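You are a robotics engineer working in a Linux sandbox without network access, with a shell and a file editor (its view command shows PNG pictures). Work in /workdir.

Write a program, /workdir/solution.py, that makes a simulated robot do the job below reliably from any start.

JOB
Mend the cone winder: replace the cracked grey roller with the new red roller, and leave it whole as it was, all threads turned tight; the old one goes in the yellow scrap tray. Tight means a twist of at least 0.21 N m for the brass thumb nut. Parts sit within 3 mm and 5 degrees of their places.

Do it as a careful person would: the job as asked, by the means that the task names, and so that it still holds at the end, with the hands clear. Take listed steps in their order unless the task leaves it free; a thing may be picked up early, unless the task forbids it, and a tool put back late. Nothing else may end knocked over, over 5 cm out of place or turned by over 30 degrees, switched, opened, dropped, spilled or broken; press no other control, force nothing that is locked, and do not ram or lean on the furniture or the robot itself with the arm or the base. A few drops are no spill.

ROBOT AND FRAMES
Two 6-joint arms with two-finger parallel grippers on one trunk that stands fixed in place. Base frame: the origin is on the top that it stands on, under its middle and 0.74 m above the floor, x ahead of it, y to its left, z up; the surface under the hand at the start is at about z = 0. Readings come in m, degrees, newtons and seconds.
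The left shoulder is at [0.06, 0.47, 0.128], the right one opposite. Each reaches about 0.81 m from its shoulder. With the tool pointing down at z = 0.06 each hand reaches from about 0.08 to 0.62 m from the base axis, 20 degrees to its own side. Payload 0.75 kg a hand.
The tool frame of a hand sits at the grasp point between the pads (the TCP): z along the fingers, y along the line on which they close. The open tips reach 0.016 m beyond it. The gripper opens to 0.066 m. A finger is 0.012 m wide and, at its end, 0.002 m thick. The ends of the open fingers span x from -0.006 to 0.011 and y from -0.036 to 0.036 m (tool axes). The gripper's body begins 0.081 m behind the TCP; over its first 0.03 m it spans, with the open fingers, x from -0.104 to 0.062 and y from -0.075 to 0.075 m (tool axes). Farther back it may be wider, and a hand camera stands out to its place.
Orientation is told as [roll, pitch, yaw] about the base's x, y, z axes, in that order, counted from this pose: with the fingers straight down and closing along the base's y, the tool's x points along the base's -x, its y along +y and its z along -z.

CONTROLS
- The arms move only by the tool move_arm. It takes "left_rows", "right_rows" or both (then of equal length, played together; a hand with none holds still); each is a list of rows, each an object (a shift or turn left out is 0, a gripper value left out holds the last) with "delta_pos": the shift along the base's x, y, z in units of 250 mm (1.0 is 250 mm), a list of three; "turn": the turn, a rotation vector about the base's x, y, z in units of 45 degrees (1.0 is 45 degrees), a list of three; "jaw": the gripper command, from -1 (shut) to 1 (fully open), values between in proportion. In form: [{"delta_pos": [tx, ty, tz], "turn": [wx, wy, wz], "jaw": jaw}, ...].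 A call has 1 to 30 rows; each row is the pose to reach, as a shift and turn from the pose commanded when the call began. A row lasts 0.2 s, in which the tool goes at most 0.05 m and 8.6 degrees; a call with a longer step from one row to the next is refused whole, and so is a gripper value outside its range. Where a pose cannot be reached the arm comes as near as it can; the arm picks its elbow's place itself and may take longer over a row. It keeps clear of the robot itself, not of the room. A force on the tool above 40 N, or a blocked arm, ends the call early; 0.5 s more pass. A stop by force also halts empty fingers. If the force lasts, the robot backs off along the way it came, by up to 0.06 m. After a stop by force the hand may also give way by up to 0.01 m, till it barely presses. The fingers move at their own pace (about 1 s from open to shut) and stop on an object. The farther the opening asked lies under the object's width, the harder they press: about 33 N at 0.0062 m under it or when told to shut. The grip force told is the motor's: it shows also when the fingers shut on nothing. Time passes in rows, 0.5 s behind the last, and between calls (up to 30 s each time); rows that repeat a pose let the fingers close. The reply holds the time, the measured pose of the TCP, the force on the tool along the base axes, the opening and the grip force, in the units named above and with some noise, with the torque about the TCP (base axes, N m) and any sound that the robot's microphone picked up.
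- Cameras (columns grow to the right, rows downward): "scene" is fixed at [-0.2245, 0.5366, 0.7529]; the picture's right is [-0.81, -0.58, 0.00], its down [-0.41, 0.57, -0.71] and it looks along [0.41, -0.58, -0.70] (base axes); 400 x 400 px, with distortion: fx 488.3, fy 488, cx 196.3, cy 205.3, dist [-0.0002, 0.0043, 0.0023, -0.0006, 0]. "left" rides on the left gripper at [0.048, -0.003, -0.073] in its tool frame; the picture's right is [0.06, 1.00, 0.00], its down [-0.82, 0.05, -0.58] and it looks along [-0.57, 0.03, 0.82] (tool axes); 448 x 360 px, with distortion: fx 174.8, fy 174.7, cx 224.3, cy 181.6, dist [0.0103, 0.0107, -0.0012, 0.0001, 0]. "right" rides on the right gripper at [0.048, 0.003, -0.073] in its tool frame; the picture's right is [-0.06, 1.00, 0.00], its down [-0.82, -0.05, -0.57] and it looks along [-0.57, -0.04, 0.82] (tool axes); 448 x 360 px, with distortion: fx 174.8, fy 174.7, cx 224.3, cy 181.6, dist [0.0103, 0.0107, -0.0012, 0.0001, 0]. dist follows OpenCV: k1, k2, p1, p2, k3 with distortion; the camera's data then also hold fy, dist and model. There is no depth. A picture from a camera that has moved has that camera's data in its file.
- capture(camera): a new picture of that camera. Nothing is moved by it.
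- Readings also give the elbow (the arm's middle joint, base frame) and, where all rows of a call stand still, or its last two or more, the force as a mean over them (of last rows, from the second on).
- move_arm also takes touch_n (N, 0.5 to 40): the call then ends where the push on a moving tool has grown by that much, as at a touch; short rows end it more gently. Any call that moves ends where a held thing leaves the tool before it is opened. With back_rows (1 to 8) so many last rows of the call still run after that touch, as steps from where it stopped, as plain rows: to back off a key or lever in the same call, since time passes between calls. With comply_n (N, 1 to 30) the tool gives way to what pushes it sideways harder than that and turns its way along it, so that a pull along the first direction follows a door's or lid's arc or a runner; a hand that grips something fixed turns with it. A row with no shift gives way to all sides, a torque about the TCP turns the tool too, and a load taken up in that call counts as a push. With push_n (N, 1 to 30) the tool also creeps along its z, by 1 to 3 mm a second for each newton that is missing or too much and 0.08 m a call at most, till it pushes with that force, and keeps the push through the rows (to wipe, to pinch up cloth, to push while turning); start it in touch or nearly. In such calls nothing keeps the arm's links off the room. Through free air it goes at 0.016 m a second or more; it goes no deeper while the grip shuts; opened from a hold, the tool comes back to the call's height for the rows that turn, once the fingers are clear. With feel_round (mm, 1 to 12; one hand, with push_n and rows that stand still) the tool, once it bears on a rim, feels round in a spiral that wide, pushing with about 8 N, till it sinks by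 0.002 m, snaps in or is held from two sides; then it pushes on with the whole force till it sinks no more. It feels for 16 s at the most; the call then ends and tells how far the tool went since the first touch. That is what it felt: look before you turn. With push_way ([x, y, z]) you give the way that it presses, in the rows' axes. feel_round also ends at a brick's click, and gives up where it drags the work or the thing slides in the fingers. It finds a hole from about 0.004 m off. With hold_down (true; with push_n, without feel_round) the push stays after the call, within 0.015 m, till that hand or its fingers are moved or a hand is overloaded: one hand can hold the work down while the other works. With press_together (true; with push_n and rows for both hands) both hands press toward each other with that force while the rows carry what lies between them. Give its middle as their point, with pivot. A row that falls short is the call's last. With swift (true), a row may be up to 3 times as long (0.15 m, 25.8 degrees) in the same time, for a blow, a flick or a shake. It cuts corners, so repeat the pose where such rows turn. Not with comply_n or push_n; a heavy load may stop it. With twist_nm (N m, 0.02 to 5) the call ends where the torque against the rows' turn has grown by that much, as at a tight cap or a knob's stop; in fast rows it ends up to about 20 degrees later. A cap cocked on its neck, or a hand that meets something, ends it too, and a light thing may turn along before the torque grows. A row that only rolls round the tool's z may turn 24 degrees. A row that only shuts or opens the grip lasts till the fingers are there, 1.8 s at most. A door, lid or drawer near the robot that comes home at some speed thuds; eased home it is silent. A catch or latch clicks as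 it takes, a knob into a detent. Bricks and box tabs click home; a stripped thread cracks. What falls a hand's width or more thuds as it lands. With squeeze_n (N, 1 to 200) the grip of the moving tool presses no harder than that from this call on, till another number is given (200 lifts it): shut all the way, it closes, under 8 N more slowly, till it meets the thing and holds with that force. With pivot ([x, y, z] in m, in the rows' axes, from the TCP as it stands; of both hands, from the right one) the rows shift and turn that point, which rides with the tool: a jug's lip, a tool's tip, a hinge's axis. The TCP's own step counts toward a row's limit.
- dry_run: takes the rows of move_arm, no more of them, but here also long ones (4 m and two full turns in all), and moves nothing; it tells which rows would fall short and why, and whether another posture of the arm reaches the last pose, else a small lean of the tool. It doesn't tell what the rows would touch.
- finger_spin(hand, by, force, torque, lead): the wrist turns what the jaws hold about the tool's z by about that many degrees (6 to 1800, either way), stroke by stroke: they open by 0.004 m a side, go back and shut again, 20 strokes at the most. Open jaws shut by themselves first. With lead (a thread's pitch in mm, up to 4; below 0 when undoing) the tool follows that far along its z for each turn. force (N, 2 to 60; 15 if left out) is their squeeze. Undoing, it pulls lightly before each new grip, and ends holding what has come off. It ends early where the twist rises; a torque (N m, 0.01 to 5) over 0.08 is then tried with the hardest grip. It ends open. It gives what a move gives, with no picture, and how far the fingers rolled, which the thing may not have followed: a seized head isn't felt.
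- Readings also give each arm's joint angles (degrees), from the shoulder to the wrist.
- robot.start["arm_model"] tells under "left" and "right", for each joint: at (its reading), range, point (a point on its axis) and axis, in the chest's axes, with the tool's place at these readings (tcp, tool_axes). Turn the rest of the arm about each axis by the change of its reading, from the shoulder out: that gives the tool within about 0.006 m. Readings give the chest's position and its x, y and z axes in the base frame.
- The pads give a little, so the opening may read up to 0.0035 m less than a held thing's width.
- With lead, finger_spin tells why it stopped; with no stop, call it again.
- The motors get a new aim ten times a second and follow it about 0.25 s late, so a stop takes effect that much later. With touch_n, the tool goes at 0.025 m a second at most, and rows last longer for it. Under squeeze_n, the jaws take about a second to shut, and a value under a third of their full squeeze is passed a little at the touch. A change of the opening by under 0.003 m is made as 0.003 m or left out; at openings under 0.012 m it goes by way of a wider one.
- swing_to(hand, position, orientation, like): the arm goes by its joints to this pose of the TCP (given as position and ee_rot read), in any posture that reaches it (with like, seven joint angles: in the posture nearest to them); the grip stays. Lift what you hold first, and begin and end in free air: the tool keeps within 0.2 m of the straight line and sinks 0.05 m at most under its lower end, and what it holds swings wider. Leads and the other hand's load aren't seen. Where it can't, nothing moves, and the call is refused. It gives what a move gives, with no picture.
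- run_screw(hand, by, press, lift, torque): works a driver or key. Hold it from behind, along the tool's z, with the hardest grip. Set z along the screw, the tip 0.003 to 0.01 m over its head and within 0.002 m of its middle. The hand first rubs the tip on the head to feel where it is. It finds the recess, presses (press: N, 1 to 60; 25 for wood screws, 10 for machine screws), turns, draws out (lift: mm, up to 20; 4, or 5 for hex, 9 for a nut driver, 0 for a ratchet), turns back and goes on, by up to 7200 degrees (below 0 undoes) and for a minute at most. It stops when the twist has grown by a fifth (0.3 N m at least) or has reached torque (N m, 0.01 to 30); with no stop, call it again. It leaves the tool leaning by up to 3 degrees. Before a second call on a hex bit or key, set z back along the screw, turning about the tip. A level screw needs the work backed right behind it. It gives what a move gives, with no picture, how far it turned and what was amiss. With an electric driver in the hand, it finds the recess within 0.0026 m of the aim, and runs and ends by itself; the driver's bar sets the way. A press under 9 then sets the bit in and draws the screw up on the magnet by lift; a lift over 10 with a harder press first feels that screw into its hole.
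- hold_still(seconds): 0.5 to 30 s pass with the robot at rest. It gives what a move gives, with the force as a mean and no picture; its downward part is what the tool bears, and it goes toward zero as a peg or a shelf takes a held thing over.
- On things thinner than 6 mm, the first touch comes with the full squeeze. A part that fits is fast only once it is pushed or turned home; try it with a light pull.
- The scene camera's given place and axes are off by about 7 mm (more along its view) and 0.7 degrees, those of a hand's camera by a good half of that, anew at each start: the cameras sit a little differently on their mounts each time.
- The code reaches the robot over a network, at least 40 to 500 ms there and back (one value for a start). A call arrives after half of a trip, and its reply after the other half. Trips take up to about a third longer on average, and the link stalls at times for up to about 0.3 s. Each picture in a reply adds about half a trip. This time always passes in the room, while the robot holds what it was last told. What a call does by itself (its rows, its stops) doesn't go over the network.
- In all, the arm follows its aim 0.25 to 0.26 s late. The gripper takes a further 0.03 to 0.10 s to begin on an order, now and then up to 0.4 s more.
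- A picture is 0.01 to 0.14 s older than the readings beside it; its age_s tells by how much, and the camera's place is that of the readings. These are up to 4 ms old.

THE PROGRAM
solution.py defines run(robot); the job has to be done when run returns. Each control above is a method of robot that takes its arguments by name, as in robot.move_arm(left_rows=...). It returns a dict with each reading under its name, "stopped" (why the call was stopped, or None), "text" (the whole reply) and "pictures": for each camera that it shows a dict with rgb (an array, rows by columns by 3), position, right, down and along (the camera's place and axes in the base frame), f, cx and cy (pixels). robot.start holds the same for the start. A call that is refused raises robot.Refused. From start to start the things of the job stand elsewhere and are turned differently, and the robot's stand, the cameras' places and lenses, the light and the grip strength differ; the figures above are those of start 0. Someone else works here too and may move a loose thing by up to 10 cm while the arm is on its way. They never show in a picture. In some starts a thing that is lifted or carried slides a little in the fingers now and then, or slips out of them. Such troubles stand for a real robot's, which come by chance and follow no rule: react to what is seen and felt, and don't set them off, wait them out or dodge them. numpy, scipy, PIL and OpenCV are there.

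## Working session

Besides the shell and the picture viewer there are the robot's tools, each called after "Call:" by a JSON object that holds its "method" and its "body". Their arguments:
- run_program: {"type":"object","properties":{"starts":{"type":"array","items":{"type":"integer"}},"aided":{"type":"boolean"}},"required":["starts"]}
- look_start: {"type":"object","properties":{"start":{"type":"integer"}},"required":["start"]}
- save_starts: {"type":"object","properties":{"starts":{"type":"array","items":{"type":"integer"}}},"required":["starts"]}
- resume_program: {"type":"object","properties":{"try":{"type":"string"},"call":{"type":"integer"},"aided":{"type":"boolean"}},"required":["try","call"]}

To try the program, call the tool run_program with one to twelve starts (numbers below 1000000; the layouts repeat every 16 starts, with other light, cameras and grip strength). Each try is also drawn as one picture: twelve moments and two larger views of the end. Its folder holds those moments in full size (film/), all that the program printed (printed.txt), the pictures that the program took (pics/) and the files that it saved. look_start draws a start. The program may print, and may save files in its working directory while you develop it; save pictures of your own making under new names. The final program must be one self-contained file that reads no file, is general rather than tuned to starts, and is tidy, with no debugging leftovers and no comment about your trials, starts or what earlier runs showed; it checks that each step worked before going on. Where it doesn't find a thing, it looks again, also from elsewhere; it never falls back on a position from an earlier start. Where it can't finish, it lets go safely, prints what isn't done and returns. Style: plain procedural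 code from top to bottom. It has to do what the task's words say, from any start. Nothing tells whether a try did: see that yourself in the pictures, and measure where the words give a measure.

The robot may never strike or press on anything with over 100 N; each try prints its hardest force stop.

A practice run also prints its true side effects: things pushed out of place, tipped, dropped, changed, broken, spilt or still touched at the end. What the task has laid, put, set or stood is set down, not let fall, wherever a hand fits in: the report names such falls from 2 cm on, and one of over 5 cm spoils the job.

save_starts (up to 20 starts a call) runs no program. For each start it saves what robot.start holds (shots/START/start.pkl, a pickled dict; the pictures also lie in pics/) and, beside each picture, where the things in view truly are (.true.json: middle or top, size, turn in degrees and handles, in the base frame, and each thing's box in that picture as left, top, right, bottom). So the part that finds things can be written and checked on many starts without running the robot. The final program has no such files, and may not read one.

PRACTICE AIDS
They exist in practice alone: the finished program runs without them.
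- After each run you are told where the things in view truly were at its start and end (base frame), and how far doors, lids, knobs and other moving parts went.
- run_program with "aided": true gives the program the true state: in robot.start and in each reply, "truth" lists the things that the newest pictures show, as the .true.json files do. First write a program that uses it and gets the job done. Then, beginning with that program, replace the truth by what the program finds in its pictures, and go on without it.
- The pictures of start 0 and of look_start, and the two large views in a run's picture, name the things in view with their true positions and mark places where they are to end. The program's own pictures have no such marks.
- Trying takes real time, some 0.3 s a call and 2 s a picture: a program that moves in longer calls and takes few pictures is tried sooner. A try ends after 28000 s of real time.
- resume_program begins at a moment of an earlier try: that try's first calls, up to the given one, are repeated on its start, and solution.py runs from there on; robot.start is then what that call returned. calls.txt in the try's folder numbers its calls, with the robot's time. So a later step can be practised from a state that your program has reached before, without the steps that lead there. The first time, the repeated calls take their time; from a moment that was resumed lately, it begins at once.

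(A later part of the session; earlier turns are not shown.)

```bash
cd /workdir && ls && ls src dev runs && wc -l src/*.py dev/*.py && cat mk.sh && cat src/a_geom.py src/b_arm.py
```

```text
__pycache__
dev
mk.sh
mont.py
pics
runs
shots
solution.py
src
start0
dev:
an1.py
an2.py
an3.py
ba.py
ba2.py
calls.py
common.py
eng.py
fing.py
hooks.py
kfit.py
kin.py
lib.py
off1.py
plot.py
pnp.py
t1.py
t2.py
t3.py
top.py
views.pkl
views2.pkl
vis.py
x1.py
x2.py
x3.py
x4.py
x5.py
x6.py
zoom.py

runs:
002_start1
003_start0
004_start0
005_start0
005_start13
006_start13
006_start8
007_start8
008_start0
008_start13
008_start8
009_start13
009_start8
010_start13
010_start8
011_start13
011_start8
012_start13
012_start8
013_start0
013_start13
013_start8

src:
a_geom.py
b_arm.py
c_see.py
d_model.py
e_cal.py
   95 src/a_geom.py
  221 src/b_arm.py
  175 src/c_see.py
   95 src/d_model.py
  100 src/e_cal.py
   23 dev/an1.py
   23 dev/an2.py
   17 dev/an3.py
   73 dev/ba.py
   34 dev/ba2.py
   14 dev/calls.py
  100 dev/common.py
   51 dev/eng.py
   73 dev/fing.py
   37 dev/hooks.py
   27 dev/kfit.py
   34 dev/kin.py
   25 dev/lib.py
    7 dev/off1.py
   19 dev/plot.py
   17 dev/pnp.py
   26 dev/t1.py
   37 dev/t2.py
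   36 dev/t3.py
   13 dev/top.py
   29 dev/vis.py
   64 dev/x1.py
   29 dev/x2.py
   33 dev/x3.py
   26 dev/x4.py
   21 dev/x5.py
   43 dev/x6.py
   18 dev/zoom.py
 1635 total
#!/bin/bash
cat src/[a-e]_*.py "$@" dev/hooks.py > solution.py && python3 -m py_compile solution.py
"""Mend the cone winder: swap the cracked grey roller for the new red one."""
from types import SimpleNamespace

import cv2
import numpy as np
from scipy.ndimage import gaussian_filter1d
from scipy.spatial.transform import Rotation

MM = 1e-3
DEG = np.pi / 180


# ---------------------------------------------------------------- poses

def frame(rot=None, pos=(0, 0, 0)):
    pose = np.eye(4)
    if rot is not None:
        pose[:3, :3] = rot
    pose[:3, 3] = pos
    return pose


def turn(vector):
    return cv2.Rodrigues(np.array(vector, float))[0]


def shift(x, y, z):
    return frame(pos=(x, y, z))


def twist(six):
    return frame(turn(six[3:]), six[:3])


def flat(x, y, yaw=0.0, z=0.0):
    """The pose of a thing that stands upright."""
    return frame(turn([0, 0, yaw]), (x, y, z))


def down(yaw, lean=0.0):
    """The pose of a tool that points down, its tips leaning away from its camera."""
    return frame(turn([0, 0, yaw]) @ turn([0, -lean, 0]) @ np.diag([-1.0, 1.0, -1.0]))


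def inverse(pose):
    return frame(pose[:3, :3].T, -pose[:3, :3].T @ pose[:3, 3])


def apply(pose, points):
    return np.asarray(points) @ pose[:3, :3].T + pose[:3, 3]


def gap(a, b):
    """The shift and the turn from pose a to pose b, in their common axes."""
    return np.r_[b[:3, 3] - a[:3, 3], Rotation.from_matrix(b[:3, :3] @ a[:3, :3].T).as_rotvec()]


def moved(pose, six):
    return frame(turn(six[3:]) @ pose[:3, :3], pose[:3, 3] + six[:3])


def raised(pose, height):
    return shift(0, 0, height) @ pose


def yaw_of(pose):
    return np.arctan2(-pose[0, 1], pose[1, 1])


def wrap(angle, period=2 * np.pi):
    return (angle + period / 2) % period - period / 2


def squared_up(axes):
    u, _, vt = np.linalg.svd(np.array(axes, float).T)
    return u @ vt


def solve(residuals, start, sigma, mean=None, soft=None, rounds=4):
    """Robust Gauss-Newton with a Gaussian prior; gives the values and their information matrix."""
    x = np.array(start, float)
    sigma = np.asarray(sigma, float)
    mean = np.zeros(len(x)) if mean is None else mean
    for _ in range(rounds):
        r = residuals(x)
        jac = np.array([(residuals(x + 1e-6 * e) - r) / 1e-6 for e in np.eye(len(x))]).T
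        step = np.zeros(len(x))
        for _ in range(3):
            weight = np.ones(len(r)) if soft is None else 1 / (1 + ((r + jac @ step) / soft) ** 2)
            info = jac.T @ (jac * weight[:, None])
            step = -np.linalg.solve(info + np.diag(sigma ** -2), jac.T @ (weight * r) + (x - mean) / sigma ** 2)
        x += step
    return x, info


# ---------------------------------------------------------------- arms

JOINTS = [0, 1, 3, 4, 5, 6]                                    # the third reading is no joint
FRICTION = np.array([0.08, 0.4, 0.33, 0.04, 0.11, 0.1]) * DEG  # how far a joint trails its command
LOAD_FRICTION = np.array([0, 0.075, 0, 0, 0, 0]) * DEG         # and how much more per N m of weight
SAG = np.array([0, 0.16, 0.11, 0, 0, 0]) * DEG                 # per N m of weight, seen by the motors
LIGHT = [0, 3, 4, 5]                                           # the joints with little friction
OPEN = 0.066

# An arm's calibration: camera mount (6), joint zeros (6), unread flex per N m (6).
CAL_MEAN = np.r_[np.zeros(12), np.array([0, 0.05, 0.05, 0.3, 0.3, 0]) * DEG]
CAL_SIGMA = np.r_[[4 * MM] * 3, [0.4 * DEG] * 3, [2.5 * DEG] * 6,
                  np.array([0.001, 0.04, 0.04, 0.4, 0.4, 0.001]) * DEG]


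def read_pose(reply, name):
    rot = Rotation.from_euler("xyz", reply[name + "_ee_rot"], degrees=True).as_matrix()
    return frame(rot, reply[name + "_position"]) @ down(0)


def camera_pose(picture):
    return frame(squared_up([picture["right"], picture["down"], picture["along"]]), picture["position"])


def make_arm(robot, name):
    start = robot.start
    model = start["arm_model"][name]
    chest = frame(squared_up(start["chest axes"]), start["chest position"])
    axes = np.array(model["axis"])[JOINTS] @ chest[:3, :3].T
    arm = SimpleNamespace(
        robot=robot, name=name, zero=np.array(model["at"])[JOINTS] * DEG,
        axes=axes / np.linalg.norm(axes, axis=1)[:, None], points=apply(chest, np.array(model["point"])[JOINTS]),
        home=chest @ frame(squared_up(model["tool_axes"]), model["tcp"]),
        mount=inverse(read_pose(start, name)) @ camera_pose(start["pictures"][name]),
        cal=CAL_MEAN.copy(), play=np.zeros(6), jaw=1.0, held=None, grip=None)
    take_reply(arm, start)
    return arm


def forward(arm, q):
    """The tool's pose, the Jacobian and the joints' places at these joint angles."""
    pose, axes, points = np.eye(4), [], []
    for axis, point, angle in zip(arm.axes, arm.points, q - arm.zero):
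        axes.append(pose[:3, :3] @ axis)
        points.append(apply(pose, point))
        rot = turn(axis * angle)
        pose = pose @ frame(rot, point - rot @ point)
    pose = pose @ arm.home
    axes, points = np.array(axes), np.array(points)
    return pose, np.vstack([np.cross(axes, pose[:3, 3] - points).T, axes.T]), points


def backward(arm, pose, q):
    """Joint angles near q that reach the pose, or come as near as they can."""
    for _ in range(25):
        now, jac, _ = forward(arm, q)
        miss = gap(now, pose)
        if np.abs(miss).max() < 2e-5:
            break
        step = np.linalg.solve(jac.T @ jac + 1e-6 * np.eye(6), jac.T @ miss)
        q = q + step * min(1, 0.3 / np.abs(step).max())
    return q


def weight_torque(arm, q):
    pose, jac, points = forward(arm, q)
    masses = [(2, 0.8, (points[1] + points[2]) / 2), (4, 0.9, (points[2] + points[4]) / 2),
              (6, 0.9, apply(pose, [0, 0, -0.12]))]
    torque = np.zeros(6)
    for count, mass, centre in masses:
        lever = np.cross(centre - points[:count], [0, 0, -9.81 * mass])
        torque[:count] += (jac[3:, :count].T * lever).sum(1)
    return torque


def bend(cal, torque):
    """How far the true joint angles lie from the motors' readings."""
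    return cal[6:12] + cal[12:18] * torque


def true_pose(arm, q):
    return forward(arm, q + bend(arm.cal, weight_torque(arm, q)))[0]


def true_mount(arm, cal):
    return moved(arm.mount, cal[:6])


def take_reply(arm, reply):
    name = arm.name
    arm.reply = reply
    arm.q = backward(arm, read_pose(reply, name), np.array(reply[name + "_joint angles"])[JOINTS] * DEG)
    arm.pose = true_pose(arm, arm.q)
    arm.width = reply[name + "_gripper_width"]
    arm.force = np.array(reply[name + "_contact_force"])


def command_pose(arm, q, play):
    return forward(arm, q + play - SAG * weight_torque(arm, q))[0]


def dead_band(arm, q):
    return FRICTION + LOAD_FRICTION * np.abs(weight_torque(arm, q))


def joints_for(arm, pose, q):
    """The readings near q at which the tool truly has this pose."""
    offset = bend(arm.cal, weight_torque(arm, q))
    return backward(arm, pose, q + offset) - offset


def send(arm, path, plays, pressing=False, **options):
    """Runs a path of joint angles, each commanded that far ahead of its joint as plays tell."""
    origin = command_pose(arm, arm.q, arm.play)
    rows = []
    for q, play in zip(path, plays):
        step = gap(origin, command_pose(arm, q, play))
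        rows.append({"delta_pos": list(step[:3] / 0.25), "turn": list(step[3:] / (45 * DEG)), "jaw": arm.jaw})
    take_reply(arm, arm.robot.move_arm(**{arm.name + "_rows": rows}, **options))
    arm.play = path[-1] + plays[-1] - arm.q
    if arm.reply["stopped"]:
        arm.play = SAG * weight_torque(arm, arm.q)
    elif not pressing:
        band = dead_band(arm, arm.q)
        arm.play = np.clip(arm.play, -band, band)
    return not arm.reply["stopped"]


def follow(arm, poses, **options):
    """Runs through these true poses, leading each joint by its friction."""
    path, plays = [], []
    q, play = arm.q, arm.play
    for pose in poses:
        ahead = joints_for(arm, pose, q)
        band = dead_band(arm, ahead)
        play = np.clip(play + 12 * (ahead - q), -band, band)
        q = ahead
        path.append(q)
        plays.append(play)
    return send(arm, path, plays, **options)


def travel(arm, goal, pace=0.03, **options):
    """A straight move that starts and ends gently; pace is its longest row."""
    way = gap(arm.pose, goal)
    length = max(np.linalg.norm(way[:3]) / pace, np.linalg.norm(way[3:]) / (6 * DEG))
    count = int(np.ceil(1.5 * length)) + 3
    if count > 30:
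        return travel(arm, moved(arm.pose, way / 2), pace, **options) and travel(arm, goal, pace, **options)
    t = np.arange(1, count + 1) / count
    return follow(arm, [moved(arm.pose, way * u) for u in t * t * (3 - 2 * t)], **options)


def miss_at(pose, goal, point):
    """The shift and turn left from pose to goal, at a point that rides with the tool."""
    return gap(pose @ shift(*point), goal @ shift(*point))


def nudge(arm, goal, point=(0, 0, 0), rise=0.0, pace=1.5 * MM, **options):
    """Rises by so much and brings the point over its goal with the light joints alone, rolling as far as it takes."""
    q = joints_for(arm, raised(arm.pose, rise), arm.q) if rise else arm.q.copy()
    q[5] += gap(arm.pose, goal)[3:] @ forward(arm, q)[1][3:, 5]
    weight = 1 / np.array([0.1 * MM, 0.1 * MM, 1.0, 0.4 * DEG, 0.4 * DEG, 0.1 * DEG])
    for _ in range(2):
        pose, jac = true_pose(arm, q), forward(arm, q)[1]
        jac[:3] += np.cross(jac[3:].T, pose[:3, :3] @ point).T
        q[LIGHT] += np.linalg.lstsq(jac[:, LIGHT] * weight[:, None], miss_at(pose, goal, point) * weight, rcond=None)[0]
    step, band = q - arm.q, dead_band(arm, q)
    play = np.clip(arm.play + 10 * step, -band, band)
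    way = gap(command_pose(arm, arm.q, arm.play), command_pose(arm, q, play))
    count = int(np.clip(max(np.linalg.norm(way[:3]) / pace, np.linalg.norm(way[3:]) / (7.5 * DEG)) + 1, 2, 29))
    parts = np.r_[1:count + 1, count] / count
    return send(arm, [arm.q + step * u for u in parts],
                [arm.play + (play - arm.play) * min(1, 3 * u) for u in parts], **options)


def settle(arm, goal, point=(0, 0, 0), within=0.3 * MM, height=1.5 * MM, tries=7):
    """Brings the point that rides with the tool onto its place at a nearby goal."""
    for left in range(tries, 0, -1):
        miss = miss_at(arm.pose, goal, point)
        if np.hypot(*miss[3:5]) > 1.2 * DEG and left > 3:
            travel(arm, goal, 2 * MM)
        elif abs(miss[2]) > height and left > 2:
            nudge(arm, goal, point, miss[2] - np.sign(miss[2]) * height / 3)
        elif np.hypot(*miss[:2]) > within or abs(miss[5]) > 0.5 * DEG:
            nudge(arm, goal, point)
        else:
            break


def slide(arm, goal, point=(0, 0, 0), stride=8 * MM):
    """Goes straight up or down to the goal, keeping the point on its upright line; False if it is stopped."""
    rise = miss_at(arm.pose, goal, point)[2]
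    count = int(np.ceil(abs(rise) / stride))
    for left in range(count, 0, -1):
        step = miss_at(arm.pose, goal, point)[2] / left
        if not nudge(arm, goal, point, np.clip(step, -1.5 * stride, 1.5 * stride)):
            return False
    return True


def set_jaw(arm, width, **options):
    arm.jaw = float(np.clip(2 * width / OPEN - 1, -1, 1))
    take_reply(arm, arm.robot.move_arm(**{arm.name + "_rows": [{"jaw": arm.jaw}]}, **options))


def capture(arm):
    """A picture from the hand's camera, with the arm's state at that moment."""
    picture = arm.robot.capture(camera=arm.name)["pictures"][arm.name]
    q = backward(arm, camera_pose(picture) @ inverse(arm.mount), arm.q)
    view = SimpleNamespace(picture=picture, image=picture["rgb"].astype(np.float32), q=q,
                           torque=weight_torque(arm, q), width=arm.width)
    aim_view(arm, view)
    return view


def aim_view(arm, view):
    view.tool = forward(arm, view.q + bend(arm.cal, view.torque))[0]
    view.camera = view.tool @ true_mount(arm, arm.cal)
```

```bash
cd /workdir && cat src/c_see.py src/d_model.py
```

```text
# ---------------------------------------------------------------- outlines in pictures

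def project(view, camera, points):
    pic = view.picture
    local = (np.asarray(points) - camera[:3, 3]) @ camera[:3, :3]
    depth = np.maximum(local[..., 2], MM)
    x, y = np.clip(local[..., 0] / depth, -3, 3), np.clip(local[..., 1] / depth, -3, 3)
    k1, k2, p1, p2, k3 = pic["dist"]
    r = x * x + y * y
    gain = 1 + r * (k1 + r * (k2 + r * k3))
    return np.stack([pic["cx"] + pic["f"] * (x * gain + 2 * p1 * x * y + p2 * (r + 2 * x * x)),
                     pic["cy"] + pic["fy"] * (y * gain + p1 * (r + 2 * y * y) + 2 * p2 * x * y)], -1)


def sample(image, pixels, outside=None):
    pixels = pixels.astype(np.float32)
    border = cv2.BORDER_REPLICATE if outside is None else cv2.BORDER_CONSTANT
    return cv2.remap(image, pixels[..., 0], pixels[..., 1], cv2.INTER_LINEAR, borderMode=border,
                     borderValue=outside or 0)


def profiles(view, pixels, normals, steps):
    """The colours along each normal, averaged a little along the edge."""
    along = normals[:, ::-1] * [1, -1]
    line = steps[None, :, None] * normals[:, None]
    return sum(sample(view.image, (pixels + side * along)[:, None] + line) for side in (-1, 0, 1)) / 3


def find_edges(view, pixels, normals, tone, reach):
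    """How far along each outward normal the tone ends, and how sharply."""
    steps = np.arange(-reach - 3, reach + 3.01, 0.5)
    slope = 2 * gaussian_filter1d(np.log(profiles(view, pixels, normals, steps) + 12), 1.6, axis=1, order=1,
                                  mode="nearest")
    if tone == ANY:
        slope = np.linalg.norm(slope - 0.6 * slope.mean(2, keepdims=True), axis=2)
    else:
        slope = -slope @ np.array(tone)
    best = np.argmax(slope * np.exp(-0.5 * (steps / (1.2 * reach)) ** 2) * (np.abs(steps) <= reach), axis=1)
    offset, strength = steps[best], slope[np.arange(len(best)), best]
    for _ in range(2):
        colours = profiles(view, pixels + offset[:, None] * normals, normals, np.arange(-2.5, 2.51, 0.5))
        outer = colours[:, -2:].mean(1)
        contrast = colours[:, :2].mean(1) - outer
        cover = ((colours[:, 2:-2] - outer[:, None]) * contrast[:, None]).sum((1, 2))
        offset = offset + np.clip(0.5 * cover / ((contrast ** 2).sum(1) + 1e-6) - 1.75, -0.6, 0.6)
    return offset, strength


def segments(body, eye):
    """The pairs of corners that make up a convex body's outline from this eye."""
    low, high = body.low, body.high
    n = len(low)
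    i = np.arange(n)
    j = (i + 1) % n
    up = high.mean(0) - low.mean(0)
    side = (np.cross(low[j] - low, high - low) * (eye - low)).sum(1) > 0
    top, bottom = up @ (eye - high[0]) > 0, up @ (eye - low[0]) < 0
    kinds = {"t": np.c_[i + n, j + n][side != top], "b": np.c_[i, j][side != bottom],
             "s": np.c_[j, j + n][side != side[j]]}
    return np.vstack([kinds[kind] for kind in body.edges])


def outline(view, camera, body):
    """Evenly spread points of the body's outline, their pixels and outward normals."""
    corners = np.vstack([body.low, body.high])
    seen = project(view, camera, corners)
    pairs = segments(body, camera[:3, 3])
    lengths = np.clip(np.linalg.norm(seen[pairs[:, 1]] - seen[pairs[:, 0]], axis=1), 1e-6, 500)
    ends = np.r_[0, np.cumsum(lengths)]
    marks = np.arange(1.25, ends[-1], 2.5)
    k = np.searchsorted(ends, marks) - 1
    a, b = corners[pairs[k, 0]], corners[pairs[k, 1]]
    points = a + (b - a) * ((marks - ends[k]) / lengths[k])[:, None]
    pixels, normals = edge_normals(view, camera, points, b - a)
    inward = ((pixels - project(view, camera, corners.mean(0))) * normals).sum(1) < 0
    normals[inward] *= -1
    return points, pixels, normals


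def edge_normals(view, camera, points, tangents):
    pixels = project(view, camera, points)
    normals = (project(view, camera, points + 1e-4 * tangents) - pixels)[:, ::-1] * [-1, 1]
    return pixels, normals / (np.linalg.norm(normals, axis=1)[:, None] + 1e-12)


def cover(mask, view, camera, corners, margin=2):
    hull = cv2.convexHull(np.round(project(view, camera, corners)).astype(np.int32))
    cv2.fillConvexPoly(mask, hull, 1)
    if margin:
        cv2.polylines(mask, [hull], True, 1, 2 * margin + 1)


def hidden(view, things=(), margin=2):
    """The pixels that the fingers, the picture's rim and these (bodies, pose) pairs hide."""
    mask = np.ones(view.image.shape[:2], np.uint8)
    mask[3:-3, 3:-3] = 0
    if view.tool is not None:
        for corners in finger_hulls(view.width):
            cover(mask, view, view.camera, apply(view.tool, corners), margin)
    for bodies, pose in things:
        for body in bodies:
            cover(mask, view, view.camera, apply(pose, np.vstack([body.low, body.high])), margin)
    return mask


def is_free(mask, pixels):
    index = np.clip(np.round(pixels).astype(int), 0, [mask.shape[1] - 1, mask.shape[0] - 1])
    return mask[index[..., 1], index[..., 0]] == 0


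def match_edges(view, bodies, pose, mask, reach):
    """Pairs the visible outlines of the bodies, listed front to back, with edges of the picture."""
    camera = inverse(pose) @ view.camera
    mask = mask.copy()
    found = [np.zeros((0, 8))]
    for body in bodies:
        if body.tone is not None and reach <= body.reach:
            points, pixels, normals = outline(view, camera, body)
            free = is_free(mask, pixels)
            if free.any():
                points, pixels, normals = points[free], pixels[free], normals[free]
                offset, strength = find_edges(view, pixels, normals, body.tone, reach)
                found.append(np.c_[points, pixels + offset[:, None] * normals, normals, strength > 0.025])
        if body.hides:
            cover(mask, view, camera, np.vstack([body.low, body.high]))
    found = np.vstack(found)
    return found[found[:, 7] > 0, :7], len(found)


def edge_misses(view, camera, found):
    return ((project(view, camera, found[:, :3]) - found[:, 3:5]) * found[:, 5:7]).sum(1)


def fit(view, bodies, guess, sigma, mask, reaches=(8, 5, 3, 2), start=None):
    """Fits a thing's pose to the picture; sigma tells how far it may lie from the guess, in its own axes."""
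    x = np.zeros(6) if start is None else gap(np.eye(4), inverse(guess) @ start)
    info, good, count = np.zeros((6, 6)), 0, 0
    for reach in reaches:
        found, count = match_edges(view, bodies, guess @ twist(x), mask, reach)
        if len(found) < 8:
            return SimpleNamespace(pose=guess, info=np.zeros((6, 6)), share=0.0, count=0)
        noise = max(1.0, reach / 2)

        def misses(y):
            return edge_misses(view, inverse(guess @ twist(y)) @ view.camera, found) / noise

        x, info = solve(misses, x, sigma, soft=0.45, rounds=2)
        good = int((np.abs(misses(x)) * noise < 0.7).sum())
    return SimpleNamespace(pose=guess @ twist(x), info=info, share=good / count, count=good)


def tones(view):
    """Maps from -1 to 1 of how well each pixel fits the colours of the job."""
    if not hasattr(view, "tones"):
        red, green, blue = np.log(cv2.GaussianBlur(view.image, (0, 0), 0.7) + 10).transpose(2, 0, 1)

        def above(value, level, span):
            return np.clip((value - level) / span, -1, 1)

        view.tones = {
            "blue": np.minimum(above(blue - green, 0.06, 0.08), above(blue - red, 0.22, 0.1)),
            "wood": np.minimum(above(red - green, 0.04, 0.05), above(red - blue, 0.15, 0.1)),
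            "table": np.minimum(above(green - red, 0.03, 0.04), above(green - blue, -0.06, 0.05)),
            "red": np.minimum(above(red - green, 0.55, 0.15), above(blue - green, -0.4, 0.1)),
            "yellow": np.minimum(above(green - blue, 0.45, 0.15), above(green - red, -0.5, 0.1)),
        }
    return view.tones


def top_view(view, tone, mask, xs, ys, height):
    """A tone's map laid out on a level plane; 0 where the plane isn't seen."""
    grid = np.stack(np.meshgrid(xs, ys, [height], indexing="ij"), -1)[:, :, 0]
    return sample(tones(view)[tone] * (mask == 0), project(view, view.camera, grid), 0)


# ---------------------------------------------------------------- shapes, in mm
# The winder's frame lies on the table under the roller's pin, its x toward the yarn guide, its y along the bar.

ANY = "any"
BLUE = (0.0, -1.0, 1.0)
WARM = (0.7, 0.0, -0.7)
RED = (0.7, -0.7, 0.0)
DARK = (-0.3, -0.3, -0.3)


def body(low, high, tone=None, edges="tbs", reach=99, hides=True):
    """A convex body between two rings of corners; one without a tone only hides what lies behind it."""
    return SimpleNamespace(low=low * MM, high=high * MM, tone=tone, edges=edges, reach=reach, hides=hides)


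def cone(x, y, r0, z0, r1, z1, *args, **kwargs):
    angle = np.arange(36) * 10 * DEG
    rings = [np.c_[x + r * np.cos(angle), y + r * np.sin(angle), z + 0 * angle] for r, z in ((r0, z0), (r1, z1))]
    return body(*rings, *args, **kwargs)


def slab(x0, x1, y0, y1, z0, z1, round_by, *args, **kwargs):
    r = round_by
    corners = []
    for k, centre in enumerate([(x1 - r, y1 - r), (x0 + r, y1 - r), (x0 + r, y0 + r), (x1 - r, y0 + r)]):
        angle = (k + np.linspace(0, 1, 7 if r > 3 else 2)) * np.pi / 2
        corners.append(centre + r * np.c_[np.cos(angle), np.sin(angle)])
    corners = np.vstack(corners)
    return body(*[np.c_[corners, np.full(len(corners), z)] for z in (z0, z1)], *args, **kwargs)


def placed(bodies, pose, **changes):
    return [SimpleNamespace(**{**vars(b), "low": apply(pose, b.low), "high": apply(pose, b.high), **changes})
            for b in bodies]


CORE = [cone(0, 0, 4.3, 84.8, 4.3, 84.85, DARK, reach=5), cone(0, 0, 23.15, 0, 13.0, 84.85, ANY, "bs", reach=5),
        cone(0, 0, 15, 70, 14, 85)]
NUT = [cone(0, 0, 13.6, 1, 13.6, 15, WARM, "ts", reach=5)]
BAR = [slab(-12.5, 12.5, -61, 61, -0.3, 8.1, 0.5, ANY, reach=3)]
ROLLER = [cone(0, 0, 8, 18, 8, 48), cone(0, 0, 20, 0, 20, 18)]
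GUIDE = [slab(69, 73, 11, 33, 82, 103, 1), cone(71, 22, 2, 19, 2, 85), cone(71, 22, 6, 14, 6, 19)]
PINS = [cone(0, 0, 4, 18, 4, 90), cone(0, 47, 3, 40, 3, 60), cone(0, -47, 3, 40, 3, 60)]
BASE = [cone(0, 47, 9, 14, 9, 40), cone(0, -47, 9, 14, 9, 40), cone(-110, 0, 7, 32, 7, 68),
        cone(-72.8, 0, 52.35, 27.5, 52.35, 31.9, WARM),
        slab(16.2, 77.05, -42.3, -27.95, 13.69, 13.7, 0.1, WARM, hides=False),
        slab(-137.05, 82.4, -64.65, 64.65, 2.5, 13.7, 16, BLUE)]

# Each part's shape and the place of its foot in the winder's frame, from the top of the stack down.
PARTS = {
    "core": (CORE, shift(0, 0, 0.056)),
    "far nut": (NUT, shift(0, 0.047, 0.048)),
    "near nut": (NUT, shift(0, -0.047, 0.048)),
    "bar": (BAR, shift(0, 0, 0.040)),
    "roller": (ROLLER, shift(0, 0, 0.018)),
}

# A finger's gripping face: x of its two long edges at the tip, how they spread behind it, and the tip's z.
FINGER = SimpleNamespace(far=-5.0 * MM, near=5.7 * MM, spread=0.303, tip=17.5 * MM, back=0.7 * MM, taper=0.06)


def winder_bodies(fitted):
    bodies = list(GUIDE)
    for name, (shape, seat) in PARTS.items():
        if name in fitted:
            bodies += placed(shape, seat)
    return bodies + PINS + BASE


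def finger_hulls(width):
    def section(side, z, x0, x1, thick):
        return [[x, side * (width / 2 + y * MM), z * MM] for x in (x0 * MM, x1 * MM) for y in (0, thick)]

    hulls = []
    for side in (-1, 1):
        hulls.append(np.array(section(side, 17.5, -5, 6, 3) + section(side, -50, -26, 27, 33)))
        hulls.append(np.array(section(side, -45, -24, 33, 36) + section(side, -66, -45, 33, 36)))
    return hulls


def finger_edges(width):
    """Points on the edges of both gripping faces, and the edges' directions."""
    f = FINGER
    points, tangents = [], []
    for side in (-1, 1):
        far, near = np.linspace(3, 58, 22) * MM, np.linspace(3, 38, 16) * MM
        across = f.far + (f.near - f.far) * np.linspace(0.2, 0.8, 6)
        for x, behind, tangent in [(f.far - f.spread * far, far, [-f.spread, 0, -1]),
                                   (f.near + f.spread * near, near, [-f.spread, 0, 1]),
                                   (across, 0 * across, [-1, 0, 0])]:
            points.append(np.c_[x, side * (width / 2 + f.back + f.taper * behind), f.tip - behind])
            tangents.append(np.tile(side * np.array(tangent), (len(x), 1)))
    return np.vstack(points), np.vstack(tangents)
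```

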